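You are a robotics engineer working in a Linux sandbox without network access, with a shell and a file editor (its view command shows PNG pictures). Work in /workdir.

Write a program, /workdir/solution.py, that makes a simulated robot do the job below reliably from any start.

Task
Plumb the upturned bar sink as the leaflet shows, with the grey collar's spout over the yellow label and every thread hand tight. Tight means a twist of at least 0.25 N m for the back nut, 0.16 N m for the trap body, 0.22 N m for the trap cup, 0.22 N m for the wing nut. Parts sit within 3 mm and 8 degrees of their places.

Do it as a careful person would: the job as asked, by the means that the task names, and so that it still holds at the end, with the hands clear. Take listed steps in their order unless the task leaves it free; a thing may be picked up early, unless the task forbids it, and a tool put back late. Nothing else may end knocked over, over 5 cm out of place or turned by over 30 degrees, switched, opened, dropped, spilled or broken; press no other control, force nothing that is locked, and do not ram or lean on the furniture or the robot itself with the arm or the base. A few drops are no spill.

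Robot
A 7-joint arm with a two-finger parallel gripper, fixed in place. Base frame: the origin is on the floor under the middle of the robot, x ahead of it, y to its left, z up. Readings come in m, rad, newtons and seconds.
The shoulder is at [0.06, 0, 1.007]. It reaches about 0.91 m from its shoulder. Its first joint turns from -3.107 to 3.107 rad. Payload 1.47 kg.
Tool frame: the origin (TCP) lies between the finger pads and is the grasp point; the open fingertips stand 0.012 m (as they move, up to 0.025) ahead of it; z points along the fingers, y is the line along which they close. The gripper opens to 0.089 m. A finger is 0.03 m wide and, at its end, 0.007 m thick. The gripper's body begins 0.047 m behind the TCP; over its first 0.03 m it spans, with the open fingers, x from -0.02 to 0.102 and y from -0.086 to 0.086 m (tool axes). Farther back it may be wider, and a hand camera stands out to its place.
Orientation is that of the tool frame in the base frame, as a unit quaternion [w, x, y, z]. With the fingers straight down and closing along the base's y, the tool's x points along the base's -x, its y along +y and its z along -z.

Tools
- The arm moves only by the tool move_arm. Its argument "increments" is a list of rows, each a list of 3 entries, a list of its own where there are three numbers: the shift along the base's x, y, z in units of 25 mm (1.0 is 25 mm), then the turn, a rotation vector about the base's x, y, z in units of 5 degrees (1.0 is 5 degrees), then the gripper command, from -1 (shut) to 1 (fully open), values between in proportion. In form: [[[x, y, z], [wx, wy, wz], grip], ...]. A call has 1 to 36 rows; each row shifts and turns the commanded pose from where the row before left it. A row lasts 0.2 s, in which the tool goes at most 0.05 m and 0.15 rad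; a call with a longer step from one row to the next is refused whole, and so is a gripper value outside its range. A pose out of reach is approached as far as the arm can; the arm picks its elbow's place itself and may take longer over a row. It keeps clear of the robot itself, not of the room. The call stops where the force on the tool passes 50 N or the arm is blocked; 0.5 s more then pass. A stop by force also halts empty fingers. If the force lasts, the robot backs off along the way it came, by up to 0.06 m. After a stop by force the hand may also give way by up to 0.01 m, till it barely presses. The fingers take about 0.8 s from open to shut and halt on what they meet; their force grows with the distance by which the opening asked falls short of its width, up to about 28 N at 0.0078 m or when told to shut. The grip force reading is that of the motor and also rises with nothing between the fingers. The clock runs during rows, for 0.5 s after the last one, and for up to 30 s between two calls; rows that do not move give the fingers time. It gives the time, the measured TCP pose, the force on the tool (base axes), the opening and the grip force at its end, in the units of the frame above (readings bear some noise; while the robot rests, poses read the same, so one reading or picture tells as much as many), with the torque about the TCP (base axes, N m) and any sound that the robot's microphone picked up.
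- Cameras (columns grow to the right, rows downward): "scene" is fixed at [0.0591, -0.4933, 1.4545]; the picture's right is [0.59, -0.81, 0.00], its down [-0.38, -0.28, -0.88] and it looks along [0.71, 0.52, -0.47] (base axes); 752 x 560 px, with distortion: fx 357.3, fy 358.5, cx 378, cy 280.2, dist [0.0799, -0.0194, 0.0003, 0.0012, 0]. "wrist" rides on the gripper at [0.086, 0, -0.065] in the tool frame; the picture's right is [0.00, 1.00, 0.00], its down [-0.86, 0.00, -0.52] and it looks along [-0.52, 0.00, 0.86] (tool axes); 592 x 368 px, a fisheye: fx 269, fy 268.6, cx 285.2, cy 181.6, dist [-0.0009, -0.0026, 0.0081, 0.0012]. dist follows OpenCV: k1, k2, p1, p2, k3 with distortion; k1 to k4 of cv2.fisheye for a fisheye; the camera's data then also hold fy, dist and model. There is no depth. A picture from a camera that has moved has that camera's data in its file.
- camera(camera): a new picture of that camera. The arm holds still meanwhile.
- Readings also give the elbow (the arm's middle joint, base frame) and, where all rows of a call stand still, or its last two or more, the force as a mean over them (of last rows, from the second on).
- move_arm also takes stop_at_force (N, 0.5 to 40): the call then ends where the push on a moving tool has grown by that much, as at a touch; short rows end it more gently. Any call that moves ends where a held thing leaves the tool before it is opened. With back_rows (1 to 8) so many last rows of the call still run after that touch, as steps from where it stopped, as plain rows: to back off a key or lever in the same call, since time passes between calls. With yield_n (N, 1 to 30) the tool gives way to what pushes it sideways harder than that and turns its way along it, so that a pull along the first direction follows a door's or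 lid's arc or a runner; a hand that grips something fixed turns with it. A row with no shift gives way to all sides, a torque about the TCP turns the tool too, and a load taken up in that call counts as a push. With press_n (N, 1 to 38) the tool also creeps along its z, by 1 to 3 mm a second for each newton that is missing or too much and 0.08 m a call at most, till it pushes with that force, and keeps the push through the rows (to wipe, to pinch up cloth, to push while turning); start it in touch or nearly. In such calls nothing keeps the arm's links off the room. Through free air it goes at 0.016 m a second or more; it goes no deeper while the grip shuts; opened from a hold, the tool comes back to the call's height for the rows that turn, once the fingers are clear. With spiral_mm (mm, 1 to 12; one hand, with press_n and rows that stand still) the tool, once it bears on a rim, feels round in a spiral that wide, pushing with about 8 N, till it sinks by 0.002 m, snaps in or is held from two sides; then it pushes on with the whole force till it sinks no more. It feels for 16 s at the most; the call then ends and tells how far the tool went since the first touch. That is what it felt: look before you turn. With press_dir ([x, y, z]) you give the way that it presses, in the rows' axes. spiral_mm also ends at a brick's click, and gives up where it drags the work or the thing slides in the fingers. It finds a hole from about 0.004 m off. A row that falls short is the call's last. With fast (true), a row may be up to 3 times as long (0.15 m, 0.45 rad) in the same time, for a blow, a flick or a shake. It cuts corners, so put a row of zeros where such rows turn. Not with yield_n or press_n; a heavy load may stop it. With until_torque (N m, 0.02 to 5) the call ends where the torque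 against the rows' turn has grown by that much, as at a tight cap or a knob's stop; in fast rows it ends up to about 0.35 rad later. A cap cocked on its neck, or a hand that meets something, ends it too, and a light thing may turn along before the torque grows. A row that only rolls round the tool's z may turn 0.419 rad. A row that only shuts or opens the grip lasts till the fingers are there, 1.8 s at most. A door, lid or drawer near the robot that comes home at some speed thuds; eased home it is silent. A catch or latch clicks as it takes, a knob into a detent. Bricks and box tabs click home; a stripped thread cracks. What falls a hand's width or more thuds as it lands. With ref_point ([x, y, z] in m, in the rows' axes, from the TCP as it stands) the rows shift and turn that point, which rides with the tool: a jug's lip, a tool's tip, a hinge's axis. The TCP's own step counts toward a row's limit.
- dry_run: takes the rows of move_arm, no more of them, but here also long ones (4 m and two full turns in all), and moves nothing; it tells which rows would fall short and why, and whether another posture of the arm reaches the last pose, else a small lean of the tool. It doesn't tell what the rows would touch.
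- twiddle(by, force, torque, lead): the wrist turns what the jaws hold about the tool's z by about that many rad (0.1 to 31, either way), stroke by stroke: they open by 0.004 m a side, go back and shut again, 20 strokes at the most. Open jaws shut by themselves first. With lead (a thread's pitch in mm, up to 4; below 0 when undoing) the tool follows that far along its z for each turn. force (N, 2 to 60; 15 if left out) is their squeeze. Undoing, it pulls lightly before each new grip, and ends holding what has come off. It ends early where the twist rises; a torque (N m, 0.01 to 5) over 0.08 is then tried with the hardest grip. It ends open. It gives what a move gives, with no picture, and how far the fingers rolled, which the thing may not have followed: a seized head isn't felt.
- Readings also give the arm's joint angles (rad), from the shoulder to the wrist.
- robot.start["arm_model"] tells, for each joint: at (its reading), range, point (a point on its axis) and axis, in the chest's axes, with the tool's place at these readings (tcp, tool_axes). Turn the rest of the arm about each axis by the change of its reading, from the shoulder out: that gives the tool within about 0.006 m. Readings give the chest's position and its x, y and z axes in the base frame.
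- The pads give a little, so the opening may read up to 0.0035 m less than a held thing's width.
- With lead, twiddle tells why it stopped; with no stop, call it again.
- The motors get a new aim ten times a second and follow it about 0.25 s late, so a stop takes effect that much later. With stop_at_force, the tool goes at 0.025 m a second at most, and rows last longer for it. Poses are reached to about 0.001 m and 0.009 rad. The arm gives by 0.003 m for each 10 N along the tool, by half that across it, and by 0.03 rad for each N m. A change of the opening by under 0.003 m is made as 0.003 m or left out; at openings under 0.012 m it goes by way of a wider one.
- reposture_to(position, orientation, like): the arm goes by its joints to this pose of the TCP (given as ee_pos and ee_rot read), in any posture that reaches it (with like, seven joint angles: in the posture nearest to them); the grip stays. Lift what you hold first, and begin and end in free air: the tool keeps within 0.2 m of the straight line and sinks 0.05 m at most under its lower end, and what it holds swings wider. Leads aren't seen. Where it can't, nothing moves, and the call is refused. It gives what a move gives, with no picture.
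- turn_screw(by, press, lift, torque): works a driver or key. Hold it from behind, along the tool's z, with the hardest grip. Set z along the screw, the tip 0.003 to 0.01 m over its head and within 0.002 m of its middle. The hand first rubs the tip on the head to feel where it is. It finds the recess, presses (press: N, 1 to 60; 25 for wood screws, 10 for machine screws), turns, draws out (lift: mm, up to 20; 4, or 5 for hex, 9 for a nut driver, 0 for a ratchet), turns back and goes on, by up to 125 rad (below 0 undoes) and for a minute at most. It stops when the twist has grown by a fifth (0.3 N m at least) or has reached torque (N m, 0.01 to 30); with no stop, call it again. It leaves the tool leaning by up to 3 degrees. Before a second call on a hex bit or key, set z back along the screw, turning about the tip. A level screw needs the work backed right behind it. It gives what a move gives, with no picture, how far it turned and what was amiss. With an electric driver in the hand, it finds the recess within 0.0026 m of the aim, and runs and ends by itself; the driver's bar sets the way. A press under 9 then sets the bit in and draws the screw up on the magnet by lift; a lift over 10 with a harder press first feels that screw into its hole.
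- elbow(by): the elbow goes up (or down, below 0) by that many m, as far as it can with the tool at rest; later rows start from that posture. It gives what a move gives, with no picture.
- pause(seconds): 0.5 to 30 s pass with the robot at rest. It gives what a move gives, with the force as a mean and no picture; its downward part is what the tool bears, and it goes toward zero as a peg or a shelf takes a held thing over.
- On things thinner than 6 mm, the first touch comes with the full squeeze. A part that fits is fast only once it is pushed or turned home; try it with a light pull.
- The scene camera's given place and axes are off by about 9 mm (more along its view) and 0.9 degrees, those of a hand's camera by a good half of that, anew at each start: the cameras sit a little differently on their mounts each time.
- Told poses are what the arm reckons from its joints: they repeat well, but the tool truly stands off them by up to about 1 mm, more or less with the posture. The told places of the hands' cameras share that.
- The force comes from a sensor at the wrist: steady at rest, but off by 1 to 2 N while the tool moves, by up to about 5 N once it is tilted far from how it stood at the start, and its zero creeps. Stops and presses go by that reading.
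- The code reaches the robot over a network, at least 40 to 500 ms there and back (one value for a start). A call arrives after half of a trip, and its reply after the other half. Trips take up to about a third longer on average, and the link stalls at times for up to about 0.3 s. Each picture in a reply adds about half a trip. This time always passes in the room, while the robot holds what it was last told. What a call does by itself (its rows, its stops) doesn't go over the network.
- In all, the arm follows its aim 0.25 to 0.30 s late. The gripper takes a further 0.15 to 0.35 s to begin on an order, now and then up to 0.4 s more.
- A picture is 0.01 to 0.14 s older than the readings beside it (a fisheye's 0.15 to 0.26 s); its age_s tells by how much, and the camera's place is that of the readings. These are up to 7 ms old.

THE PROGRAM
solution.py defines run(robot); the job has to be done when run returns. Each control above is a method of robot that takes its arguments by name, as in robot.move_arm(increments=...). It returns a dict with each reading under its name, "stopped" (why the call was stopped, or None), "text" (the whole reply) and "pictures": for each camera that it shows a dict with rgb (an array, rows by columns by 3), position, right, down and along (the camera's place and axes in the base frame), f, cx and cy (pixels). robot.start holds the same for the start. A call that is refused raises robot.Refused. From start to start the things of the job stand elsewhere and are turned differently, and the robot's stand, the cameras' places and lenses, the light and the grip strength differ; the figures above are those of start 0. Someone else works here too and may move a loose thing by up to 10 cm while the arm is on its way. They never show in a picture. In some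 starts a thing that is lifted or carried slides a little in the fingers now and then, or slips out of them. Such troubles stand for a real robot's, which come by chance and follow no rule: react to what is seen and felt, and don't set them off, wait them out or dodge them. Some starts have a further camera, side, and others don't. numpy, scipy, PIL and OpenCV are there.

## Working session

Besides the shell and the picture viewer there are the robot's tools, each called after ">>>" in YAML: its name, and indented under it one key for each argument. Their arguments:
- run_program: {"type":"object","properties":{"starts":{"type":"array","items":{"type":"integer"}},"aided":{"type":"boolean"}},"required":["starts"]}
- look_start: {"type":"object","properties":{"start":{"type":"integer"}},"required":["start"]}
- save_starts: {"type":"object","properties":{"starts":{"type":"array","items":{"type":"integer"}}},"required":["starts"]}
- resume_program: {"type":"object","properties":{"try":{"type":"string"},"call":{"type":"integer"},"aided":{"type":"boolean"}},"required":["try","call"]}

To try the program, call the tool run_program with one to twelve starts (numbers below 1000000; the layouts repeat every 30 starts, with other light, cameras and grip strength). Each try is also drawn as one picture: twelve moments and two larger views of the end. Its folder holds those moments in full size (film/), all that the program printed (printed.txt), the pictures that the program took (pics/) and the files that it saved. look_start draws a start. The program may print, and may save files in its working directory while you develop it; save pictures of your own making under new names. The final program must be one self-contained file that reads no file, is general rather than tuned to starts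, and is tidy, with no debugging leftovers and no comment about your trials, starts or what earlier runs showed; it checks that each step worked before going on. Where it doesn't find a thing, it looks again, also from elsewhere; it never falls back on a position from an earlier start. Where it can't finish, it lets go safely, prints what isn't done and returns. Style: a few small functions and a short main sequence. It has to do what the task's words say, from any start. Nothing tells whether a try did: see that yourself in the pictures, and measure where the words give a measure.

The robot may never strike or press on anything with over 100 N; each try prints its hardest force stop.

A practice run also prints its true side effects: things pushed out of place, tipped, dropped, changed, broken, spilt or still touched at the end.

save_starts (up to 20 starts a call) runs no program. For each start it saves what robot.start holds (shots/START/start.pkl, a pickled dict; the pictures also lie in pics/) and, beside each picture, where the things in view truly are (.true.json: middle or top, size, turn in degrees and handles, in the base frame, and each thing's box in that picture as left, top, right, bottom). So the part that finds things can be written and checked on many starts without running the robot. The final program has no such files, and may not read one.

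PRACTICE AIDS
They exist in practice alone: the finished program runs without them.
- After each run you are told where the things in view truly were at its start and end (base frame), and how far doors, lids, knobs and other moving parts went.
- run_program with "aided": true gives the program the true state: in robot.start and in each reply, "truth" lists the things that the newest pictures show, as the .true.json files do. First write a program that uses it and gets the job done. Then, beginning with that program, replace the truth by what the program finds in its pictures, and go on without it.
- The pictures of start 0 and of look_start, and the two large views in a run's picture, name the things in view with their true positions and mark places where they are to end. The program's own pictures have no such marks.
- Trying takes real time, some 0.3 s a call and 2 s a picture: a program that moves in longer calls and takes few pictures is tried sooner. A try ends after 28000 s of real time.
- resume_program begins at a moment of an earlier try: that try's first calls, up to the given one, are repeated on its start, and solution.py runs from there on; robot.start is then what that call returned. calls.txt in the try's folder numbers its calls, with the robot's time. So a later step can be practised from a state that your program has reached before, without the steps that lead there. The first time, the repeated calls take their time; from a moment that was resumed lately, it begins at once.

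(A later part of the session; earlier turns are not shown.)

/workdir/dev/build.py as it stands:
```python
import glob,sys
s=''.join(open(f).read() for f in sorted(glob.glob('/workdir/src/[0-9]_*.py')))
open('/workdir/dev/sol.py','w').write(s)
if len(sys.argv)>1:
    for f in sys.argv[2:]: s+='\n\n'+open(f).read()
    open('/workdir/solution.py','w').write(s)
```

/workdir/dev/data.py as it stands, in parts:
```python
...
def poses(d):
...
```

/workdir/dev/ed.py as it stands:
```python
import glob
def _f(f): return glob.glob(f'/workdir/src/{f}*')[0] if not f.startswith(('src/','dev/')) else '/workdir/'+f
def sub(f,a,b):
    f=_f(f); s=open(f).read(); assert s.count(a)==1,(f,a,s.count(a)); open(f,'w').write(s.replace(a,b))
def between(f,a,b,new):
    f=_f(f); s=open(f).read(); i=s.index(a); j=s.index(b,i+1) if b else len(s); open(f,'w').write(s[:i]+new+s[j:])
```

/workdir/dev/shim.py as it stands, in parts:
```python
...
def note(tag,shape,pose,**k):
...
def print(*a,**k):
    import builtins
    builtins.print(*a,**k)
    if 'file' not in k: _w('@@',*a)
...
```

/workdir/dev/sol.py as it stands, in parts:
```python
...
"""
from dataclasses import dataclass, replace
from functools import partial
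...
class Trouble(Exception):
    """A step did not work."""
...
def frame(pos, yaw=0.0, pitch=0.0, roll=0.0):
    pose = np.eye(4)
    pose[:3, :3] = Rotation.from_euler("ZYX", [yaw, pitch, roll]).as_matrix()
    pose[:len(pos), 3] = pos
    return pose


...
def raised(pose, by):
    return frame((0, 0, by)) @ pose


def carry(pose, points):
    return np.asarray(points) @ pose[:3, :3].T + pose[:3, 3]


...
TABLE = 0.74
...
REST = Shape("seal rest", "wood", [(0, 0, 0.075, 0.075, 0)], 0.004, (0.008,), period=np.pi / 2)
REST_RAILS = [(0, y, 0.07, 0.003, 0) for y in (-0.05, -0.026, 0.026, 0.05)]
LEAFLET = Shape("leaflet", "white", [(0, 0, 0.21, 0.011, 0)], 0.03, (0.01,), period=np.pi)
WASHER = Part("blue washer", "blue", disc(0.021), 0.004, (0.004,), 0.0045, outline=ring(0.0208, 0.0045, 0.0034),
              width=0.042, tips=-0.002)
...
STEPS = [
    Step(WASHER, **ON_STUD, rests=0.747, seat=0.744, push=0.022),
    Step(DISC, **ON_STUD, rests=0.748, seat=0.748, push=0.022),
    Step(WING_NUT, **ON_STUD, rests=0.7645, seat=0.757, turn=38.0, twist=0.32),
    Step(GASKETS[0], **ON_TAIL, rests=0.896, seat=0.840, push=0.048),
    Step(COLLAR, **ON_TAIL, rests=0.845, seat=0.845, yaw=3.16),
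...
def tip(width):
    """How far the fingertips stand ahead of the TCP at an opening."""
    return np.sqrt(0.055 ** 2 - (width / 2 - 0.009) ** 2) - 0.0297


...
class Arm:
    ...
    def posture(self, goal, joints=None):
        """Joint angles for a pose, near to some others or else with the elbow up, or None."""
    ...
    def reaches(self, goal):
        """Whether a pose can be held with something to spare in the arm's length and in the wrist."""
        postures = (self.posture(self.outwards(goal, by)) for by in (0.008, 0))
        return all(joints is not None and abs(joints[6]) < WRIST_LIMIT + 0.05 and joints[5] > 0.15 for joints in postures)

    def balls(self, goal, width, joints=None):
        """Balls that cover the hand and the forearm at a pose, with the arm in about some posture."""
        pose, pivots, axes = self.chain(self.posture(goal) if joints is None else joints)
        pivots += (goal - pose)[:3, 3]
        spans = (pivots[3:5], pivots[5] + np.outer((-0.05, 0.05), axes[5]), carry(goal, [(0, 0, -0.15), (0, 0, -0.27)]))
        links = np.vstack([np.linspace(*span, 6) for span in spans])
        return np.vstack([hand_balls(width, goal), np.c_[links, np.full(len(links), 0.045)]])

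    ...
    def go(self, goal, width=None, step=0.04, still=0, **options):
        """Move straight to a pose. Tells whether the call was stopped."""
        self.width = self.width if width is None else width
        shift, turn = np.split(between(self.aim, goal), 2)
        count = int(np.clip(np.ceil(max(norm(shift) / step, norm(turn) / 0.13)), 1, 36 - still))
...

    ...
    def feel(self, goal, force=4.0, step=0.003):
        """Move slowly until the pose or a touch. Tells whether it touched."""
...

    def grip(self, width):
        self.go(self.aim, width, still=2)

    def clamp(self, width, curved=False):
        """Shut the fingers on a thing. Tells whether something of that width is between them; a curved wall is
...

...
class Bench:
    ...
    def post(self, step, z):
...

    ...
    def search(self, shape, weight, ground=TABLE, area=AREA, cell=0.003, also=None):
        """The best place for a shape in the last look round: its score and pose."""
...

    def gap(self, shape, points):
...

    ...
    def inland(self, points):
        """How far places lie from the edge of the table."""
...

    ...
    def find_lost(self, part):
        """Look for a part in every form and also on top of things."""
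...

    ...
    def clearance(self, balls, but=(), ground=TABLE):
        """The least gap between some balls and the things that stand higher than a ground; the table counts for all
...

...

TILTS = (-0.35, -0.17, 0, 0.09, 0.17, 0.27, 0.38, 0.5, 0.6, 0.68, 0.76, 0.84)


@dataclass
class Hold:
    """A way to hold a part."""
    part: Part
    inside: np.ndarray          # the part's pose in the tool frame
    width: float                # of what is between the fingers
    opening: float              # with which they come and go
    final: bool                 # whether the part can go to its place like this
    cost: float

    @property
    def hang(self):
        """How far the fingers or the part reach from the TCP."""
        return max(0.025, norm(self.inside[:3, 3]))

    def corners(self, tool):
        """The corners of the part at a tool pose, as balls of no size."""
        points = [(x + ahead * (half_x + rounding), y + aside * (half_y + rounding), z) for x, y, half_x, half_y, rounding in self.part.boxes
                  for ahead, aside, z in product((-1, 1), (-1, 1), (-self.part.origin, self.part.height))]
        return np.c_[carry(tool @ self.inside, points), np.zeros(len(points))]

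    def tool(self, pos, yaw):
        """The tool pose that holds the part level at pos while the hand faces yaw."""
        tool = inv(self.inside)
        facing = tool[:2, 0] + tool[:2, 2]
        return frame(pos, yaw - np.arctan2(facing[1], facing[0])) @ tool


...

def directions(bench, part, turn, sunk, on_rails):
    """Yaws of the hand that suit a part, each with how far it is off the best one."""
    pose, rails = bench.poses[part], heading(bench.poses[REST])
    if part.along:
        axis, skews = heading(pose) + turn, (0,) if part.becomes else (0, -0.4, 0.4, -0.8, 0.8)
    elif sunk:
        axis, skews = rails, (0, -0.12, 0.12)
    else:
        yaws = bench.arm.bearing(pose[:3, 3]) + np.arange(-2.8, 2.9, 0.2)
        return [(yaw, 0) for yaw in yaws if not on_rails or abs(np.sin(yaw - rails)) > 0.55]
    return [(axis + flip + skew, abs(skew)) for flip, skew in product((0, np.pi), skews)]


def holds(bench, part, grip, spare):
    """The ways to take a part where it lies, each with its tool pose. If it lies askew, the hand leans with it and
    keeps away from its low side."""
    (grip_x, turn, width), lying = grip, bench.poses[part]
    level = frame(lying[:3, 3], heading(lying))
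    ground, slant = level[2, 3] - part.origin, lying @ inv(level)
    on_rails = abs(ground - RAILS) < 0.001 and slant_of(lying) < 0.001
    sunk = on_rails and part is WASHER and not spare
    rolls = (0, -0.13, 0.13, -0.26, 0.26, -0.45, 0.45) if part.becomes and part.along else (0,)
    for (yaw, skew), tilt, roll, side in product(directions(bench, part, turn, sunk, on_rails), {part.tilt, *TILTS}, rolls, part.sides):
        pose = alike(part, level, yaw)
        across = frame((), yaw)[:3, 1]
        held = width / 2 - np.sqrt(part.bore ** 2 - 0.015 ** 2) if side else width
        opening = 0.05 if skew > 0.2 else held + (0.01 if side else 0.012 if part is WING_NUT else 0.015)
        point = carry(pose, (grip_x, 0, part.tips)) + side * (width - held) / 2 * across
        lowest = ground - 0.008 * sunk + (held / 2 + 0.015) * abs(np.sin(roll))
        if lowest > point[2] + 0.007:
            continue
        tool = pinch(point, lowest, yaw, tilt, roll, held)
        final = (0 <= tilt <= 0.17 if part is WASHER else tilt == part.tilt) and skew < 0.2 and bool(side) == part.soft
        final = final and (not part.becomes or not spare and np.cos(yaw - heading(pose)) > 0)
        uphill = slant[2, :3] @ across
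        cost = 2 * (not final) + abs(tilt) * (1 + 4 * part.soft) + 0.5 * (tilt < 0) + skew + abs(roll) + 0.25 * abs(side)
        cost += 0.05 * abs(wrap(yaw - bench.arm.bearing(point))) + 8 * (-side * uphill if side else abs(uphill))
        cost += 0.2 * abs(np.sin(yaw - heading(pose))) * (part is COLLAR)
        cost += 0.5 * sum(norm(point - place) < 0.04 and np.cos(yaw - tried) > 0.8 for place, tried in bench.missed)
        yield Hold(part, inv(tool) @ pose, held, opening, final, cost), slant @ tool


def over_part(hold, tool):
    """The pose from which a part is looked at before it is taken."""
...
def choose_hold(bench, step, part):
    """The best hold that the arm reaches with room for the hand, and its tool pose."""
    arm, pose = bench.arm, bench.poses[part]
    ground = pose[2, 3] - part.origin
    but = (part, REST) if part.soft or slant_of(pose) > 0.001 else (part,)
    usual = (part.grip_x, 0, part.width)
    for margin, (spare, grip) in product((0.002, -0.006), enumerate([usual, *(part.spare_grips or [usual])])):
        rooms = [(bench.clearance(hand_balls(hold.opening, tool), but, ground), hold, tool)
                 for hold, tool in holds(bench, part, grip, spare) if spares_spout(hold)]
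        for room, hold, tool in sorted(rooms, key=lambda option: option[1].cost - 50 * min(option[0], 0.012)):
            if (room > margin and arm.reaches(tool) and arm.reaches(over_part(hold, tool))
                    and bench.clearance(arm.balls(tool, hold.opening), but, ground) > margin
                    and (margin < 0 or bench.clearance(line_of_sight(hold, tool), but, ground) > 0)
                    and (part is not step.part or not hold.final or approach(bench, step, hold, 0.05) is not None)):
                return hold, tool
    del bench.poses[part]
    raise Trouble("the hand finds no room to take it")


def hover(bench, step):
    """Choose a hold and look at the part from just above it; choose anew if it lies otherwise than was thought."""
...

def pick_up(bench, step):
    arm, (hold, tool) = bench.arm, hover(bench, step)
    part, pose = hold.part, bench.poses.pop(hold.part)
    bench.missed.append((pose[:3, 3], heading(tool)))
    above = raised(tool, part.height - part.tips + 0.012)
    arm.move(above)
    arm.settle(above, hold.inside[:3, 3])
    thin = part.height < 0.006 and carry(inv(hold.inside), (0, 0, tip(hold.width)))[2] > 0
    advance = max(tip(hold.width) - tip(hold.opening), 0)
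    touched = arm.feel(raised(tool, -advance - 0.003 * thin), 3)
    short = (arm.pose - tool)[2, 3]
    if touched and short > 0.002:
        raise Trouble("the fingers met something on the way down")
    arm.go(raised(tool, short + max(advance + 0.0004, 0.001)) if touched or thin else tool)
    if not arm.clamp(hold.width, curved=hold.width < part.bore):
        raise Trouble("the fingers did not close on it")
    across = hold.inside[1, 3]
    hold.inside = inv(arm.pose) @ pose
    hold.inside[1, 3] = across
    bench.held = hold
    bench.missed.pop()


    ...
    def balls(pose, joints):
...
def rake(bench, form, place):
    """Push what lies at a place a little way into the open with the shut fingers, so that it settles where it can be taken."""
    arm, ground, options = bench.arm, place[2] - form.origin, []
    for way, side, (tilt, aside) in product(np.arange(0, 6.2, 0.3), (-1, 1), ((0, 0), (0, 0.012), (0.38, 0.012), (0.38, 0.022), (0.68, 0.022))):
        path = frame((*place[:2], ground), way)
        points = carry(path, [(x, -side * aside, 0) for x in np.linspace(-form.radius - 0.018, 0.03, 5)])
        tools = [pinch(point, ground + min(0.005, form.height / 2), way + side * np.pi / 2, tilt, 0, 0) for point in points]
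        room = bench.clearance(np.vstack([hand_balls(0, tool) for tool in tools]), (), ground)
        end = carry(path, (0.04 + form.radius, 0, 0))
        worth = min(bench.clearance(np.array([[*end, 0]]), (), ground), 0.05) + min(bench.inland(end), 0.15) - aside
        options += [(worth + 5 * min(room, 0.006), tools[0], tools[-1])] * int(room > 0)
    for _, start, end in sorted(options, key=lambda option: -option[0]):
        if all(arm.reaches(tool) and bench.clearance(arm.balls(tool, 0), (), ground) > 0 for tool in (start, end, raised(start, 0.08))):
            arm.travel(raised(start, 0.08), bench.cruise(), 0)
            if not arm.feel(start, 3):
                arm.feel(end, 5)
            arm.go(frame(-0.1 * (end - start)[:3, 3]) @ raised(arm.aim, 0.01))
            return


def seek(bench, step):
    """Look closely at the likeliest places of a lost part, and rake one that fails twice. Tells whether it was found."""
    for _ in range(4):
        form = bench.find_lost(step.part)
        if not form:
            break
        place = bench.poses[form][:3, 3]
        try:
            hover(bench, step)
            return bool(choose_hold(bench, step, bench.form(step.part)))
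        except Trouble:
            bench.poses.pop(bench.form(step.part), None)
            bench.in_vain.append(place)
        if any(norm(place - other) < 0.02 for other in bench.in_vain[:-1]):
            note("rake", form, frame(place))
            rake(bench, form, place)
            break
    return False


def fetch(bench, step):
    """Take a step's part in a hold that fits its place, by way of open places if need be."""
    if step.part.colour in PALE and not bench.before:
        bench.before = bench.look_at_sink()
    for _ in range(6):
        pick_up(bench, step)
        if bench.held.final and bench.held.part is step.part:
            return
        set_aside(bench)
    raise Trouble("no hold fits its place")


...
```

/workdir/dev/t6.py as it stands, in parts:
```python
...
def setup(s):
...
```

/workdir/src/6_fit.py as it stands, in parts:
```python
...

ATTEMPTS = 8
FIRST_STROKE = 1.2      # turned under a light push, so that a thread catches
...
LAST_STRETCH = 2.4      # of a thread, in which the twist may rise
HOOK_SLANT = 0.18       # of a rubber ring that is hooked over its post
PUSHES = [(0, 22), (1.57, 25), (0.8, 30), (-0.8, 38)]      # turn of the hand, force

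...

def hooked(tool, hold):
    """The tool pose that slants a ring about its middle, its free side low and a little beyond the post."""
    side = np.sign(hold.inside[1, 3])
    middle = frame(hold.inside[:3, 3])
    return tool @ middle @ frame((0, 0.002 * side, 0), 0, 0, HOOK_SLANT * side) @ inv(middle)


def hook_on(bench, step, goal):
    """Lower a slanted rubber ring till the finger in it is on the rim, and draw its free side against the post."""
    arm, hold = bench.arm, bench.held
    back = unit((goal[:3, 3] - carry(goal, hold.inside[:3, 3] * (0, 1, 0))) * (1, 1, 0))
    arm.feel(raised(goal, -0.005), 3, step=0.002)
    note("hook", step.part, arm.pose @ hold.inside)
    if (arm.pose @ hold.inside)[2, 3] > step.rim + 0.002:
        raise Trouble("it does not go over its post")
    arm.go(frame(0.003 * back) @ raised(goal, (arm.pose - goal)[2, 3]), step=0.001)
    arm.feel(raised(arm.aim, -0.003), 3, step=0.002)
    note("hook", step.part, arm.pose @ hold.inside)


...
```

View /tmp/a.png

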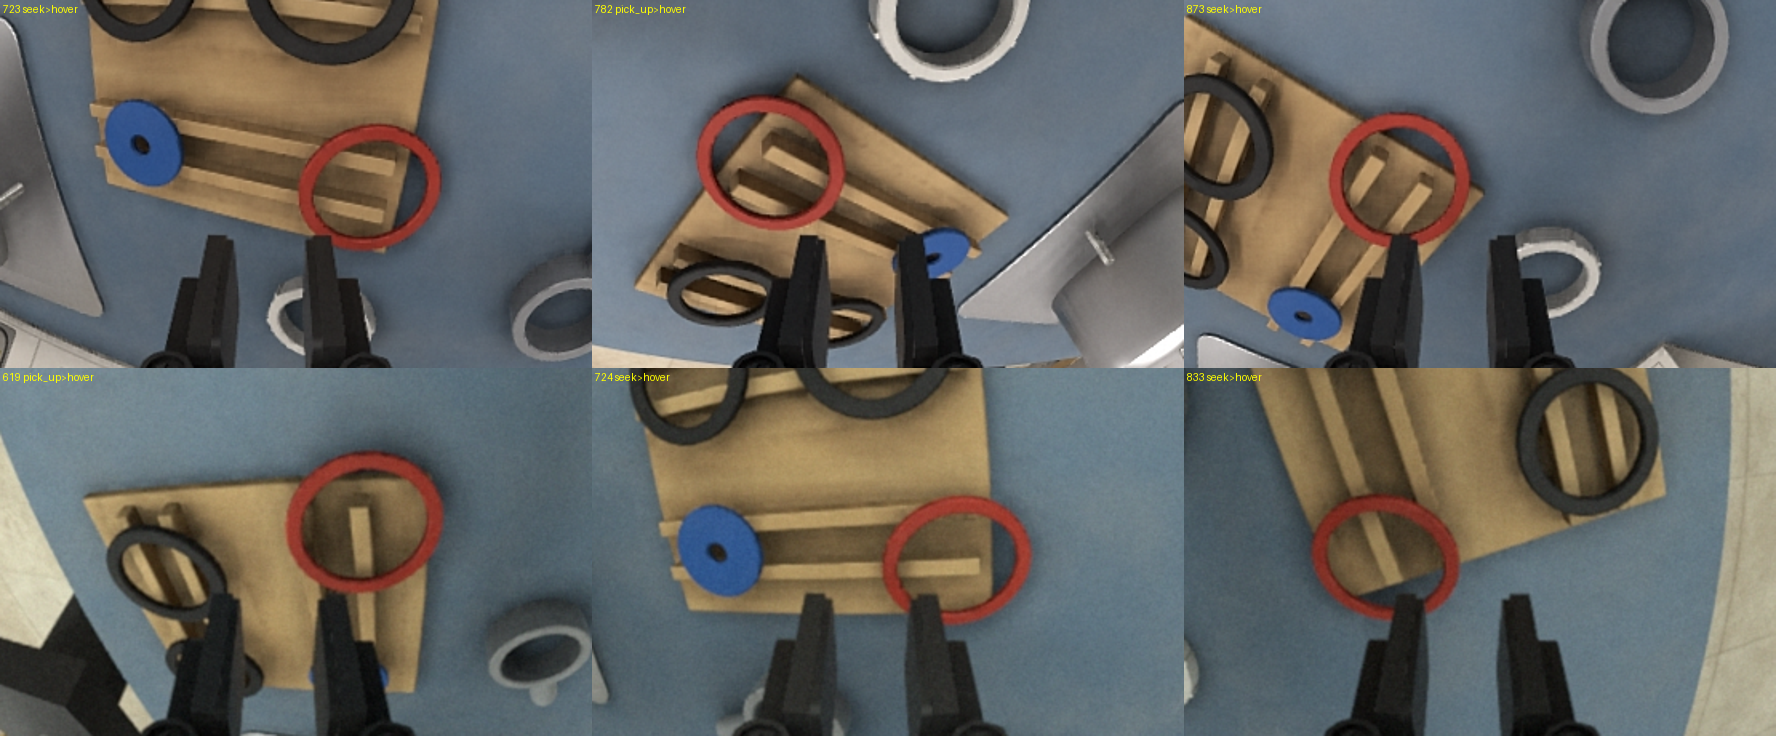

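```bash
cd /workdir/dev && cat > p.py <<'EOF'
from ed import *
sub('1_','''REST_RAILS = [(0, y, 0.07, 0.003, 0) for y in (-0.05, -0.026, 0.026, 0.05)]''',
'''TRACK = 0.038       # from the rest's middle to that of each pair of rails
REST_RAILS = [(0, track + y, 0.07, 0.003, 0) for track in (-TRACK, TRACK) for y in (-0.012, 0.012)]''')
sub('5_','''0.76, 0.84)
''','''0.76, 0.84)
OVERHANG = 0.0115       # a ring is drawn this far aside on its rails, so that the fingers can reach down past it
''')
sub('5_','''    cost: float

''','''    draw: float                 # way along the tool's y that they take it before they shut
    cost: float

''')
sub('5_','''    sunk = on_rails and part is WASHER and not spare
''','''    track = carry(inv(bench.poses[REST]), level[:3, 3])[1]
    sunk = on_rails and part is WASHER and not spare
    drawn = on_rails and part.soft and not spare and abs(abs(track) - TRACK) < 0.005
''')
sub('5_','directions(bench, part, turn, sunk, on_rails), {','directions(bench, part, turn, sunk or drawn, on_rails), {')
sub('5_','def directions(bench, part, turn, sunk, on_rails):','def directions(bench, part, turn, beside_rails, on_rails):')
sub('5_','    elif sunk:\n','    elif beside_rails:\n')
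sub('5_','''        if lowest > point[2] + 0.007:
''','''        if lowest > point[2] + 0.007 or drawn and (tilt or side * track * across @ bench.poses[REST][:3, 1] < 0):
''')
sub('5_','opening, final, cost), slant','opening, final, -side * OVERHANG * drawn, cost), slant')
sub('5_','''            if (room > margin and arm.reaches(tool) and arm.reaches(over_part(hold, tool))
                    and bench.clearance(arm.balls(tool, hold.opening), but, ground) > margin
''','''            shut = tool @ frame((0, hold.draw))
            if (room > margin and arm.reaches(shut) and arm.reaches(over_part(hold, tool))
                    and bench.clearance(arm.balls(shut, hold.opening), but, ground) > margin
''')
sub('5_','''def pick_up(bench, step):''','''def reach_past(arm, hold):
    """Draw a ring aside with the fingers astride its wall, and let them down beside the rail for a deep grip."""
    clear = arm.aim @ frame((0, hold.draw))
    arm.go(arm.aim @ frame((0, 1.25 * hold.draw)), step=0.003)
    arm.go(clear)
    if arm.feel(raised(clear, -0.0055), 3):
        arm.go(raised(arm.aim, 0.001))


def pick_up(bench, step):''')
sub('5_','''    if not arm.clamp(hold.width, curved''','''    if hold.draw:
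        reach_past(arm, hold)
    if not arm.clamp(hold.width, curved''')
between('5_','def seek','def fetch','''def seek(bench, step):
    """Look closely at the likeliest places of a lost part. Rake one that twice cannot be made out or three times cannot
    be taken. Tells whether it was found."""
    for _ in range(4):
        form = bench.find_lost(step.part)
        if not form:
            break
        place = bench.poses[form][:3, 3]
        stubborn = sum(norm((place - tried)[:2]) < 0.02 for tried, _ in bench.missed) > 2
        if not stubborn:
            with suppress(Trouble):
                hover(bench, step)
                return bool(choose_hold(bench, step, bench.form(step.part)))
        bench.poses.pop(bench.form(step.part), None)
        bench.in_vain.append(place)
        if stubborn or any(norm(place - other) < 0.02 for other in bench.in_vain[:-1]):
            note("rake", form, frame(place))
            bench.missed.clear()
            rake(bench, form, place)
            break
    return False


''')
sub('1_','from dataclasses','from contextlib import suppress\nfrom dataclasses')
sub('5_','''        worth = min(bench.clearance(np.array([[*end, 0]]), (), ground), 0.05) + min(bench.inland(end), 0.15) - aside
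''','''        in_the_open = min(bench.clearance(np.array([[*end, 0]]), (), ground), bench.gap(REST, end), 0.05)
        worth = in_the_open + min(bench.inland(end), 0.15) - aside
''')
sub('6_','ATTEMPTS = 8','ATTEMPTS = 10')
sub('6_','''HOOK_SLANT = 0.18       # of a rubber ring that is hooked over its post
''','')
between('6_','def hooked','def hook_on','''def hooked(tool, hold):
    """The tool pose that slants a ring about its middle, its free side lower than the fingertips and a little beyond the post."""
    side, middle = np.sign(hold.inside[1, 3]), frame(hold.inside[:3, 3])
    slant = np.interp(tip(hold.width) - middle[2, 3], (-0.001, 0.005), (0.18, 0.25))
    return tool @ middle @ frame((0, 0.002 * side, 0), 0, 0, slant * side) @ inv(middle)


''')
sub('6_','''    if (arm.pose @ hold.inside)[2, 3] > step.rim + 0.002:
        raise Trouble("it does not go over its post")''','''    if carry(arm.pose, (0, 0, tip(hold.width)))[2] > step.rim + 0.0065:
        raise Trouble("it does not go over its post")''')
EOF
python3 p.py; cd ..; sed -i 's/note("hook", step.part, arm.pose @ hold.inside)/note("hook", step.part, arm.pose @ hold.inside, tips=1000 * (carry(arm.pose, (0, 0, tip(hold.width)))[2] - step.rim), past=1000 * (tip(hold.width) - hold.inside[2, 3]))/' src/6_fit.py; python3 dev/build.py; cd dev; cat > t38.py <<'EOF'
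from t6 import *
for s in range(30):
    b=setup(s); arm=b.arm; o=[]
    for e in STEPS[:9]:
        if e.part.soft:
            h,tool=choose_hold(b,e,e.part)
            c=carry(tool,h.inside[:3,3]); c2=carry(tool@frame((0,h.draw)),h.inside[:3,3]); y=carry(inv(b.poses[REST]),np.array([c,c2,tool[:3,3]]))[:,1]
            o.append(f"{h.final} draw {h.draw} y {np.round(1000*y)} j {arm.posture(tool)[6]:.1f} room {1000*b.clearance(arm.balls(tool@frame((0,h.draw)),h.opening),(e.part,REST),TABLE):.0f} |")
        b.poses.pop(b.form(e.part),None); b.stack.append((e.plan,e.seat+e.part.height)); b.top=max(b.top,e.rests+e.part.height)
    print(s,*o,flush=True)
EOF
python3 t38.py; cd ..; grep -h "## survey\b.*seal rest\|## locate red seal" runs/060*/log.txt | head -3 | cut -c1-150
```

```text
0 True draw -0.0115 y [-38. -49. -60.] j -0.8 room 34 | True draw -0.0115 y [-38. -49. -60.] j -0.9 room 77 | True draw 0.0115 y [38. 49. 61.] j -0.9 room 87 |
1 True draw -0.0115 y [-38. -49. -60.] j -0.5 room 33 | True draw -0.0115 y [-39. -50. -61.] j -0.6 room 62 | True draw 0.0115 y [38. 50. 62.] j -0.7 room 87 |
2 True draw -0.0115 y [-38. -49. -60.] j -0.4 room 33 | True draw -0.0115 y [-38. -49. -60.] j -0.5 room 77 | True draw 0.0115 y [38. 49. 61.] j -0.6 room 87 |
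3 True draw -0.0115 y [-38. -50. -61.] j -0.2 room 33 | True draw -0.0115 y [-38. -50. -61.] j -0.2 room 77 | True draw 0.0115 y [38. 50. 62.] j -0.4 room 87 |
4 True draw -0.0115 y [-38. -49. -60.] j -0.5 room 34 | True draw -0.0115 y [-38. -49. -60.] j -0.5 room 69 | True draw 0.0115 y [38. 49. 61.] j -0.6 room 87 |
5 True draw -0.0115 y [-38. -50. -61.] j -0.6 room 34 | True draw -0.0115 y [-38. -49. -60.] j -0.7 room 77 | True draw 0.0115 y [38. 49. 61.] j -0.8 room 87 |
6 True draw -0.0115 y [-38. -49. -60.] j -0.7 room 33 | True draw -0.0115 y [-38. -49. -60.] j -0.8 room 42 | True draw 0.0115 y [38. 49. 61.] j -0.8 room 87 |
7 True draw -0.0115 y [-38. -50. -61.] j -0.6 room 34 | True draw -0.0115 y [-38. -49. -60.] j -0.7 room 58 | True draw 0.0115 y [38. 49. 61.] j -0.8 room 76 |
8 True draw -0.0115 y [-38. -50. -61.] j -1.0 room 34 | True draw -0.0115 y [-38. -49. -60.] j -1.2 room 78 | True draw 0.0115 y [38. 50. 62.] j -1.1 room 87 |
9 True draw -0.0115 y [-38. -49. -61.] j -0.7 room 34 | True draw -0.0115 y [-38. -49. -61.] j -0.8 room 61 | True draw 0.0115 y [38. 50. 62.] j -0.9 room 87 |
10 True draw -0.0115 y [-38. -49. -60.] j -0.4 room 34 | True draw -0.0115 y [-38. -49. -60.] j -0.5 room 77 | True draw 0.0115 y [38. 49. 61.] j -0.6 room 87 |
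11 True draw -0.0115 y [-38. -49. -61.] j -0.8 room 34 | True draw -0.0115 y [-39. -50. -61.] j -0.9 room 78 | True draw -0.0 y [38. 38. 23.] j 0.0 room 87 |
12 True draw -0.0115 y [-38. -50. -61.] j -0.7 room 34 | True draw -0.0115 y [-38. -49. -60.] j -0.8 room 62 | True draw -0.0 y [38. 38. 22.] j 0.0 room 87 |
13 True draw -0.0115 y [-38. -49. -60.] j -0.6 room 34 | True draw -0.0115 y [-38. -49. -60.] j -0.6 room 77 | True draw 0.0115 y [38. 49. 61.] j -0.7 room 72 |
14 True draw -0.0115 y [-38. -50. -61.] j -0.5 room 34 | True draw -0.0115 y [-38. -49. -60.] j -0.6 room 78 | True draw 0.0115 y [38. 49. 62.] j -0.7 room 87 |
15 True draw -0.0115 y [-38. -49. -60.] j -0.8 room 33 | True draw -0.0115 y [-39. -50. -61.] j -0.9 room 60 | True draw 0.0115 y [38. 50. 62.] j -0.9 room 87 |
16 True draw -0.0115 y [-38. -49. -61.] j -0.5 room 34 | True draw -0.0115 y [-38. -49. -60.] j -0.6 room 77 | True draw 0.0115 y [38. 49. 61.] j -0.7 room 87 |
17 True draw -0.0115 y [-38. -50. -61.] j -0.7 room 34 | True draw -0.0115 y [-38. -50. -61.] j -0.8 room 77 | True draw 0.0115 y [38. 50. 62.] j -0.9 room 87 |
18 True draw -0.0115 y [-38. -50. -61.] j -0.8 room 34 | True draw -0.0115 y [-38. -50. -61.] j -0.9 room 41 | True draw 0.0115 y [38. 49. 62.] j -0.9 room 87 |
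19 True draw -0.0115 y [-38. -49. -61.] j -0.6 room 34 | True draw -0.0115 y [-38. -49. -60.] j -0.6 room 77 | True draw -0.0 y [38. 38. 19.] j 0.0 room 87 |
20 True draw -0.0115 y [-38. -49. -60.] j -0.7 room 34 | True draw -0.0115 y [-38. -50. -61.] j -0.7 room 49 | True draw -0.0 y [38. 38. 21.] j 0.0 room 87 |
21 True draw -0.0115 y [-38. -50. -61.] j -0.8 room 34 | True draw -0.0115 y [-38. -50. -61.] j -0.9 room 77 | True draw 0.0115 y [38. 50. 62.] j -0.9 room 87 |
22 True draw -0.0115 y [-38. -49. -60.] j -1.5 room 34 | True draw 0.0115 y [-38. -49. -60.] j 1.5 room 14 | True draw -0.0 y [38. 38. 36.] j 0.0 room 87 |
23 True draw -0.0115 y [-38. -50. -61.] j -0.7 room 34 | True draw -0.0115 y [-37. -49. -60.] j -0.8 room 50 | True draw 0.0115 y [38. 49. 61.] j -0.8 room 87 |
24 True draw -0.0115 y [-38. -49. -60.] j -0.6 room 34 | True draw -0.0115 y [-38. -50. -61.] j -0.7 room 69 | True draw 0.0115 y [38. 50. 62.] j -0.8 room 87 |
25 True draw -0.0115 y [-38. -49. -60.] j -1.1 room 33 | True draw -0.0115 y [-38. -49. -60.] j -1.2 room 36 | True draw 0.0 y [38. 38. 25.] j 1.0 room 87 |
26 True draw -0.0115 y [-38. -49. -60.] j -0.3 room 33 | True draw -0.0115 y [-39. -50. -61.] j -0.3 room 78 | True draw 0.0 y [38. 38. 42.] j 1.0 room 87 |
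27 True draw -0.0115 y [-38. -50. -61.] j -0.7 room 34 | True draw -0.0115 y [-38. -50. -61.] j -0.8 room 41 | True draw -0.0 y [38. 38. 22.] j 0.0 room 87 |
28 True draw -0.0115 y [-38. -49. -61.] j -0.4 room 33 | True draw -0.0115 y [-38. -49. -61.] j -0.5 room 77 | True draw 0.0 y [38. 38. 51.] j 0.4 room 87 |
29 True draw -0.0115 y [-38. -49. -61.] j -0.7 room 33 | True draw -0.0115 y [-37. -49. -60.] j -0.7 room 77 | True draw 0.0115 y [38. 49. 61.] j -0.8 room 87 |
## locate red seal score=0.43 share=0.58 slant=0.0 form=0 all=[[0.43, 0.58]] at [0.4779 0.5353 0.756 ] yaw 0.0 ERR [-0.1  0.3  0. ] 91.0 tilt 0
## locate red seal score=0.48 share=0.66 slant=0.0 form=0 all=[[0.48, 0.66]] at [0.4139 0.3592 0.756 ] yaw 0.0 ERR [-0.1 -0.8  0. ] 87.0 tilt 0
## locate red seal score=0.54 share=0.68 slant=0.0 form=0 all=[[0.54, 0.68]] at [0.589  0.3789 0.756 ] yaw 0.0 ERR [-0.  -1.1  0. ] 93.0 tilt 0
```

```bash
cd /workdir/dev && cat > p.py <<'EOF'
from ed import *
sub('5_',' or drawn and (tilt or side * track * across @ bench.poses[REST][:3, 1] < 0):',' or drawn and tilt:')
EOF
python3 p.py; cd ..; python3 dev/build.py; cd dev; python3 t38.py | cut -c1-170 | awk '{print $1,$4,$7,$10,$12,$16,$19,$22,$24,$28,$31,$34,$36}' | column -c 160; cd ..; cat dev/first3.py; grep -n "fitted wing nut\|fitted trap body" runs/060_start36[0237]/log.txt | sed 's/ bar sink.* t=/ t=/'; cat dev/start1.py
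```

```text
STEPS[3:]=[]
runs/060_start360/log.txt:343:## fitted wing nut  t=465.4 n=282
runs/060_start360/log.txt:821:## fitted trap body  t=1164.5 n=683
runs/060_start362/log.txt:376:## fitted wing nut  t=568.6 n=300
runs/060_start362/log.txt:800:## fitted trap body  t=1265.0 n=650
runs/060_start363/log.txt:328:## fitted wing nut  t=419.1 n=267
runs/060_start363/log.txt:747:## fitted trap body  t=1020.6 n=612
runs/060_start367/log.txt:314:## fitted wing nut  t=464.5 n=254
runs/060_start367/log.txt:845:## fitted trap body  t=1358.3 n=694
START1={'arm_model': {'at': [-0.60406, -0.50684, 0.27, 2.11569, 0.1302, 1.51774, 2.76757],
               'axis': [[0.0, 0.0, 1.0], [0.568, 0.8231, 0.0], [-0.3996, 0.2757, 0.8743], [0.3555, 0.9257, -0.1295], [0.9297, -0.3645, -0.053], [0.365, 0.931, 0.0002], [0.0002, 0.0001, -1.0]],
               'point': [[0.06, 0.0, 0.0], [0.06, 0.0, 0.0], [-0.0571, 0.0808, 0.2562], [-0.0127, 0.0672, 0.2807], [0.3132, -0.0498, 0.3393], [0.3132, -0.0498, 0.3393], [0.3839, -0.0775, 0.2423]],
               'range': [[-3.05433, 3.05433], [-2.02458, 2.05949], [-3.05433, 3.05433], [-0.05236, 3.15905], [-3.05433, 3.05433], [-1.65806, 3.10669], [-3.05433, 3.05433]],
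               'slides': [False, False, False, False, False, False, False],
               'tcp': [0.384, -0.0775, 0.0925],
               'tool_axes': [[-1.0, -0.0003, -0.0002], [-0.0003, 1.0, 0.0001], [0.0002, 0.0001, -1.0]]},
 'chest axes': [[1.0, 0.0004, 0.0], [-0.0004, 1.0, 0.0], [0.0, 0.0, 1.0]],
 'chest position': [-0.0001, -0.0002, 1.007]}bash: column: command not found
```

```bash
cd /workdir/dev; python3 t38.py | awk '{printf "%s:%s,%s,%s(%s) ", $1,$7,$19,$31,$34}'; cd ..; python3 dev/build.py x dev/shim.py
```

```text
0:-49.,-49.,26.(-0.9) 1:-49.,-50.,27.(-0.6) 2:-49.,-49.,26.(-0.6) 3:-50.,-50.,27.(-0.3) 4:-49.,-49.,26.(-0.6) 5:-50.,-49.,26.(-0.7) 6:-49.,-49.,26.(-0.8) 7:-50.,-49.,26.(-0.7) 8:-50.,-49.,27.(-1.1) 9:-49.,-49.,27.(-0.8) 10:-49.,-49.,26.(-0.6) 11:-49.,-50.,27.(-0.9) 12:-50.,-49.,26.(-0.8) 13:-49.,-49.,26.(-0.7) 14:-50.,-49.,26.(-0.6) 15:-49.,-50.,27.(-0.9) 16:-49.,-49.,26.(-0.6) 17:-50.,-50.,27.(-0.8) 18:-50.,-50.,26.(-0.8) 19:-49.,-49.,26.(-0.6) 20:-49.,-50.,27.(-0.8) 21:-50.,-50.,27.(-0.9) 22:-49.,-49.,26.(-1.5) 23:-50.,-49.,26.(-0.8) 24:-49.,-50.,27.(-0.7) 25:-49.,-49.,26.(-1.1) 26:-49.,-50.,38.(1.0) 27:-50.,-50.,26.(-0.8) 28:-49.,-49.,26.(-0.5) 29:-49.,-49.,26.(-0.7) 
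```

>>> run_program:
  starts: [371,372,379,382,385,386,388,323]
  aided: true

```text
start 371: the program ran to its end; ended at 1523 s after 850 calls; force stops 0; side effects: none; picture: runs/064_start371/film.png
truly, at the start (base frame, m): bar sink middle [0.532, 0.154, 0.818], turned -87.0 degrees; black gasket middle [0.485, 0.478, 0.758], turned -85.0 degrees; overflow collar middle [0.736, 0.042, 0.749], turned -61.0 degrees; black gasket middle [0.491, 0.402, 0.758], turned -85.0 degrees; dip tube middle [0.676, -0.066, 0.777], turned 176.0 degrees; red seal middle [0.561, 0.484, 0.758], turned -85.0 degrees; blue washer middle [0.567, 0.408, 0.758], turned -85.0 degrees; clamp disc middle [0.597, -0.052, 0.744], turned 131.0 degrees; back nut middle [0.728, 0.357, 0.746], turned 176.0 degrees; trap body middle [0.404, -0.079, 0.765], turned -95.0 degrees; trap cup middle [0.391, -0.204, 0.768], turned -100.0 degrees; wing nut middle [0.463, -0.267, 0.75], turned -107.0 degrees
truly, at the end (base frame, m): bar sink middle [0.532, 0.155, 0.818], turned -87.0 degrees; black gasket middle [0.53, 0.191, 0.865], turned 89.0 degrees; overflow collar middle [0.529, 0.204, 0.854], turned -87.0 degrees; black gasket middle [0.531, 0.19, 0.842], turned 93.0 degrees; red seal middle [0.531, 0.19, 0.942], turned 89.0 degrees; clamp disc middle [0.538, 0.045, 0.752], turned 58.0 degrees; back nut middle [0.53, 0.19, 0.874], turned -155.0 degrees; trap body middle [0.546, 0.192, 0.919], turned -83.0 degrees; trap cup middle [0.53, 0.19, 0.973], turned -25.0 degrees; wing nut middle [0.537, 0.045, 0.767], turned 108.0 degrees
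clamp disc: the fingers did not close on it
All parts are fitted.

start 372: the program ran to its end; ended at 1626 s after 945 calls; force stops 0; side effects: none; picture: runs/064_start372/film.png
truly, at the start (base frame, m): bar sink middle [0.477, 0.195, 0.818], turned -90.0 degrees; black gasket middle [0.476, 0.499, 0.758], turned -86.0 degrees; overflow collar middle [0.662, 0.351, 0.749], turned -65.0 degrees; black gasket middle [0.482, 0.423, 0.758], turned -86.0 degrees; dip tube middle [0.62, 0.003, 0.777], turned 39.0 degrees; red seal middle [0.552, 0.505, 0.758], turned -86.0 degrees; blue washer middle [0.558, 0.429, 0.758], turned -86.0 degrees; clamp disc middle [0.65, 0.128, 0.744], turned -113.0 degrees; back nut middle [0.686, 0.226, 0.746], turned 24.0 degrees; trap body middle [0.521, -0.037, 0.765], turned -71.0 degrees; trap cup middle [0.465, -0.142, 0.768], turned 85.0 degrees; wing nut middle [0.536, -0.119, 0.75], turned 147.0 degrees
truly, at the end (base frame, m): bar sink middle [0.476, 0.195, 0.818], turned -90.0 degrees; black gasket middle [0.476, 0.23, 0.865], turned 100.0 degrees; overflow collar middle [0.476, 0.244, 0.854], turned -90.0 degrees; black gasket middle [0.476, 0.231, 0.842], turned 92.0 degrees; clamp disc middle [0.477, 0.085, 0.752], turned 145.0 degrees; back nut middle [0.476, 0.23, 0.874], turned -169.0 degrees; trap body middle [0.492, 0.231, 0.919], turned -86.0 degrees; trap cup middle [0.476, 0.23, 0.973], turned -171.0 degrees; wing nut middle [0.476, 0.085, 0.767], turned -80.0 degrees; seal rest middle [0.517, 0.464, 0.748], turned -86.0 degrees
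overflow collar: the fingers did not close on it
overflow collar: a move was stopped (the held thing left the tool; the commanded pose is now the measured one)
All parts are fitted.

start 379: the program ran to its end; ended at 1797 s after 960 calls; force stops 0; side effects: none; picture: runs/064_start379/film.png
truly, at the start (base frame, m): bar sink middle [0.556, 0.165, 0.818], turned 3.0 degrees; black gasket middle [0.543, 0.462, 0.758], turned -103.0 degrees; overflow collar middle [0.748, 0.383, 0.749], turned 107.0 degrees; black gasket middle [0.526, 0.388, 0.758], turned -103.0 degrees; dip tube middle [0.473, -0.053, 0.777], turned -123.0 degrees; red seal middle [0.617, 0.445, 0.758], turned -103.0 degrees; blue washer middle [0.6, 0.371, 0.758], turned -103.0 degrees; clamp disc middle [0.675, -0.066, 0.744], turned 127.0 degrees; back nut middle [0.553, 0.577, 0.746], turned -157.0 degrees; trap body middle [0.448, -0.159, 0.765], turned -151.0 degrees; trap cup middle [0.76, -0.086, 0.768], turned -109.0 degrees; wing nut middle [0.734, -0.208, 0.75], turned 2.0 degrees
truly, at the end (base frame, m): bar sink middle [0.551, 0.162, 0.818], turned 3.0 degrees; black gasket middle [0.516, 0.16, 0.865], turned 96.0 degrees; overflow collar middle [0.503, 0.159, 0.854], turned 3.0 degrees; black gasket middle [0.515, 0.16, 0.842], turned 99.0 degrees; red seal middle [0.517, 0.159, 0.942], turned 89.0 degrees; clamp disc middle [0.661, 0.168, 0.752], turned 136.0 degrees; back nut middle [0.516, 0.16, 0.874], turned 40.0 degrees; trap body middle [0.514, 0.175, 0.919], turned 7.0 degrees; trap cup middle [0.516, 0.16, 0.973], turned 6.0 degrees; wing nut middle [0.661, 0.167, 0.767], turned 13.0 degrees
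upper black gasket: it does not go down to its seat
upper black gasket: it does not go down to its seat
All parts are fitted.

start 382: the program ran to its end; ended at 1780 s after 940 calls; force stops 0; side effects: none; picture: runs/064_start382/film.png
truly, at the start (base frame, m): bar sink middle [0.615, 0.149, 0.818], turned 166.0 degrees; black gasket middle [0.523, 0.425, 0.758], turned -52.0 degrees; overflow collar middle [0.738, 0.363, 0.749], turned 84.0 degrees; black gasket middle [0.57, 0.365, 0.758], turned -52.0 degrees; dip tube middle [0.505, -0.224, 0.777], turned -34.0 degrees; red seal middle [0.583, 0.471, 0.758], turned -52.0 degrees; blue washer middle [0.63, 0.411, 0.758], turned -52.0 degrees; clamp disc middle [0.691, -0.238, 0.744], turned 16.0 degrees; back nut middle [0.769, 0.479, 0.746], turned 179.0 degrees; trap body middle [0.665, -0.114, 0.765], turned -29.0 degrees; trap cup middle [0.513, -0.079, 0.768], turned 55.0 degrees; wing nut middle [0.555, -0.17, 0.75], turned 16.0 degrees; seal rest middle [0.576, 0.418, 0.748], turned -52.0 degrees
truly, at the end (base frame, m): bar sink middle [0.615, 0.149, 0.818], turned 166.0 degrees; black gasket middle [0.65, 0.141, 0.865], turned 121.0 degrees; overflow collar middle [0.663, 0.137, 0.854], turned 167.0 degrees; black gasket middle [0.649, 0.14, 0.842], turned -67.0 degrees; dip tube middle [0.65, 0.14, 0.944], turned 67.0 degrees; red seal middle [0.651, 0.14, 0.942], turned 80.0 degrees; blue washer middle [0.509, 0.176, 0.746], turned 164.0 degrees; clamp disc middle [0.508, 0.175, 0.752], turned -156.0 degrees; back nut middle [0.649, 0.14, 0.874], turned 17.0 degrees; trap body middle [0.647, 0.125, 0.919], turned 171.0 degrees; trap cup middle [0.649, 0.14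, 0.973], turned 101.0 degrees; wing nut middle [0.509, 0.175, 0.767], turned 4.0 degrees
trap body: it slipped out of the fingers
All parts are fitted.

start 385: the program ran to its end; ended at 1670 s after 918 calls; force stops 0; side effects: none; picture: runs/064_start385/film.png
truly, at the start (base frame, m): bar sink middle [0.577, 0.195, 0.818], turned -90.0 degrees; black gasket middle [0.519, 0.479, 0.758], turned -70.0 degrees; overflow collar middle [0.775, 0.223, 0.749], turned 85.0 degrees; black gasket middle [0.544, 0.408, 0.758], turned -70.0 degrees; dip tube middle [0.75, 0.092, 0.777], turned 147.0 degrees; red seal middle [0.59, 0.505, 0.758], turned -70.0 degrees; blue washer middle [0.616, 0.434, 0.758], turned -70.0 degrees; clamp disc middle [0.525, -0.127, 0.744], turned -19.0 degrees; back nut middle [0.754, 0.366, 0.746], turned -127.0 degrees; trap body middle [0.715, -0.087, 0.765], turned 81.0 degrees; trap cup middle [0.5, -0.007, 0.768], turned 94.0 degrees; wing nut middle [0.588, -0.037, 0.75], turned 134.0 degrees
truly, at the end (base frame, m): bar sink middle [0.577, 0.195, 0.818], turned -91.0 degrees; black gasket middle [0.578, 0.231, 0.842], turned 101.0 degrees; overflow collar middle [0.578, 0.244, 0.854], turned -92.0 degrees; black gasket middle [0.577, 0.231, 0.865], turned 98.0 degrees; red seal middle [0.578, 0.23, 0.942], turned 96.0 degrees; clamp disc middle [0.575, 0.086, 0.752], turned -95.0 degrees; back nut middle [0.577, 0.23, 0.874], turned -133.0 degrees; trap body middle [0.593, 0.231, 0.919], turned -87.0 degrees; trap cup middle [0.577, 0.23, 0.973], turned 142.0 degrees; wing nut middle [0.575, 0.085, 0.767], turned -82.0 degrees; seal rest middle [0.567, 0.456, 0.748], turned -70.0 degrees
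overflow collar: the lift was stopped (stopped in row 3: the held thing left the tool; the commanded pose is now the measured one)
All parts are fitted.

start 386: the program ran to its end; ended at 1462 s after 881 calls; force stops 0; side effects: none; picture: runs/064_start386/film.png
truly, at the start (base frame, m): bar sink middle [0.451, 0.3, 0.818], turned -86.0 degrees; black gasket middle [0.379, 0.628, 0.758], turned -99.0 degrees; overflow collar middle [0.594, 0.598, 0.749], turned -1.0 degrees; black gasket middle [0.366, 0.553, 0.758], turned -99.0 degrees; dip tube middle [0.662, 0.235, 0.777], turned 93.0 degrees; red seal middle [0.454, 0.616, 0.758], turned -99.0 degrees; blue washer middle [0.441, 0.541, 0.758], turned -99.0 degrees; clamp disc middle [0.433, 0.057, 0.744], turned 101.0 degrees; back nut middle [0.698, 0.489, 0.746], turned -91.0 degrees; trap body middle [0.551, 0.046, 0.765], turned -42.0 degrees; trap cup middle [0.525, -0.087, 0.768], turned 41.0 degrees; wing nut middle [0.352, 0.053, 0.75], turned 107.0 degrees
truly, at the end (base frame, m): bar sink middle [0.452, 0.3, 0.818], turned -86.0 degrees; black gasket middle [0.448, 0.335, 0.865], turned 114.0 degrees; overflow collar middle [0.449, 0.349, 0.854], turned -85.0 degrees; black gasket middle [0.45, 0.335, 0.842], turned 107.0 degrees; dip tube middle [0.449, 0.335, 0.944], turned -152.0 degrees; red seal middle [0.449, 0.334, 0.942], turned -171.0 degrees; clamp disc middle [0.46, 0.191, 0.752], turned 6.0 degrees; back nut middle [0.449, 0.335, 0.874], turned 65.0 degrees; trap body middle [0.465, 0.338, 0.919], turned -80.0 degrees; trap cup middle [0.449, 0.335, 0.973], turned 149.0 degrees; wing nut middle [0.46, 0.19, 0.767], turned -67.0 degrees
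overflow collar: the lift was stopped (stopped in row 4: the held thing left the tool; the commanded pose is now the measured one)
All parts are fitted.

start 388: the program ran to its end; ended at 1866 s after 948 calls; force stops 0; side effects: none; picture: runs/064_start388/film.png
truly, at the start (base frame, m): bar sink middle [0.587, 0.123, 0.818], turned -91.0 degrees; black gasket middle [0.531, 0.493, 0.758], turned -107.0 degrees; overflow collar middle [0.781, 0.04, 0.749], turned -112.0 degrees; black gasket middle [0.509, 0.42, 0.758], turned -107.0 degrees; dip tube middle [0.41, 0.033, 0.777], turned 149.0 degrees; red seal middle [0.603, 0.471, 0.758], turned -107.0 degrees; blue washer middle [0.581, 0.399, 0.758], turned -107.0 degrees; clamp disc middle [0.618, -0.22, 0.744], turned 143.0 degrees; back nut middle [0.798, 0.266, 0.746], turned 141.0 degrees; trap body middle [0.465, -0.166, 0.765], turned 119.0 degrees; trap cup middle [0.772, -0.074, 0.768], turned 47.0 degrees; wing nut middle [0.488, -0.065, 0.75], turned 2.0 degrees; seal rest middle [0.556, 0.446, 0.748], turned -107.0 degrees
truly, at the end (base frame, m): bar sink middle [0.587, 0.124, 0.818], turned -91.0 degrees; black gasket middle [0.588, 0.159, 0.865], turned 88.0 degrees; overflow collar middle [0.589, 0.172, 0.854], turned -91.0 degrees; black gasket middle [0.588, 0.158, 0.842], turned 121.0 degrees; red seal middle [0.588, 0.16, 0.942], turned 70.0 degrees; clamp disc middle [0.585, 0.014, 0.752], turned 73.0 degrees; back nut middle [0.588, 0.159, 0.874], turned 175.0 degrees; trap body middle [0.604, 0.158, 0.919], turned -92.0 degrees; trap cup middle [0.588, 0.159, 0.973], turned 99.0 degrees; wing nut middle [0.585, 0.014, 0.767], turned -67.0 degrees
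overflow collar: the fingers did not close on it
All parts are fitted.

start 323: the program ran to its end; ended at 1379 s after 857 calls; force stops 0; side effects: none; picture: runs/064_start323/film.png
truly, at the start (base frame, m): bar sink middle [0.516, 0.094, 0.818], turned -91.0 degrees; black gasket middle [0.436, 0.383, 0.758], turned -93.0 degrees; overflow collar middle [0.726, 0.197, 0.749], turned 95.0 degrees; black gasket middle [0.432, 0.307, 0.758], turned -93.0 degrees; dip tube middle [0.641, -0.275, 0.777], turned -109.0 degrees; red seal middle [0.512, 0.379, 0.758], turned -93.0 degrees; blue washer middle [0.508, 0.303, 0.758], turned -93.0 degrees; clamp disc middle [0.551, -0.306, 0.744], turned 62.0 degrees; back nut middle [0.609, 0.366, 0.746], turned 122.0 degrees; trap body middle [0.671, -0.127, 0.765], turned 157.0 degrees; trap cup middle [0.433, -0.17, 0.768], turned 82.0 degrees; wing nut middle [0.518, -0.164, 0.75], turned -79.0 degrees; seal rest middle [0.472, 0.343, 0.748], turned -93.0 degrees
truly, at the end (base frame, m): bar sink middle [0.516, 0.094, 0.818], turned -92.0 degrees; black gasket middle [0.517, 0.129, 0.865], turned 122.0 degrees; overflow collar middle [0.517, 0.142, 0.854], turned -91.0 degrees; black gasket middle [0.518, 0.129, 0.842], turned 130.0 degrees; dip tube middle [0.517, 0.129, 0.944], turned 59.0 degrees; red seal middle [0.518, 0.129, 0.942], turned 85.0 degrees; clamp disc middle [0.513, -0.016, 0.752], turned 3.0 degrees; back nut middle [0.517, 0.129, 0.874], turned 27.0 degrees; trap body middle [0.533, 0.13, 0.919], turned -87.0 degrees; trap cup middle [0.517, 0.129, 0.973], turned 179.0 degrees; wing nut middle [0.513, -0.016, 0.767], turned -80.0 degrees; seal rest middle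 [0.472, 0.343, 0.748], turned -93.0 degrees
blue washer: a move was stopped (the held thing left the tool; the commanded pose is now the measured one)
dip tube: a move was stopped (the held thing left the tool; the commanded pose is now the measured one)
All parts are fitted.
```

```bash
cd /workdir; cat > dev/rings.py <<'EOF'
import glob,re,sys
for f in sorted(glob.glob(f'/workdir/runs/{sys.argv[1]}*/log.txt')):
    o=[]; first=True
    for l in open(f):
        if 'reach_past>feel' in l: o.append('| '+('TOUCH' if 'STOP' in l else 'ok')); first=True
        if l.startswith('## hook') and first: o.append('tips%.1f past%.1f'%tuple(map(float,re.search(r'tips=(\S+) past=(\S+)',l).groups()))); first=False
        if l.startswith('## push') and ('seal' in l or 'gasket' in l): o.append('%.0f'%float(l.split('=')[-1]))
        if l.startswith('@@') and ('seal' in l or 'gasket' in l): o.append('@@')
    print(f.split('/')[3],*o)
EOF
python3 dev/rings.py 064; grep -h "## push \(.*gasket\|red\)" runs/06[0]*/log.txt runs/059*/log.txt | awk -F= '{if ($2>2.2) b++; n++} END {print "before: stuck",b,"of",n}'
```

```text
064_start323 | ok tips2.4 past4.6 51 51 -1 | ok tips2.5 past5.1 27 -1 | ok tips2.6 past4.8 10 -1
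064_start371 | ok tips2.7 past4.9 51 -0 | ok tips2.8 past5.2 31 -1 | ok tips3.1 past4.4 12 -1
064_start372 | ok tips2.3 past4.8 51 -0 | ok tips2.4 past4.4 28 -1 | ok tips2.9 past4.9 -0
064_start379 | ok tips2.9 past4.1 51 52 -0 | ok tips3.1 past4.4 28 18 23 17 @@ 29 18 28 18 @@ 28 29 28 -0 | ok tips3.1 past3.7 12 0
064_start382 | ok tips2.8 past5.3 52 56 49 -0 | ok tips3.0 past4.9 29 0 | ok tips3.1 past4.0 1
064_start385 | ok tips3.1 past3.8 52 0 | ok tips3.2 past4.2 28 29 0 | ok tips3.3 past3.7 0
064_start386 | ok tips2.8 past4.7 51 -0 | ok tips2.9 past4.3 29 -0 0
064_start388 | ok tips2.6 past4.4 52 -0 | ok tips2.5 past4.5 28 16 -0 | ok tips2.9 past6.0 15 11 7 1
before: stuck 1 of 80
```

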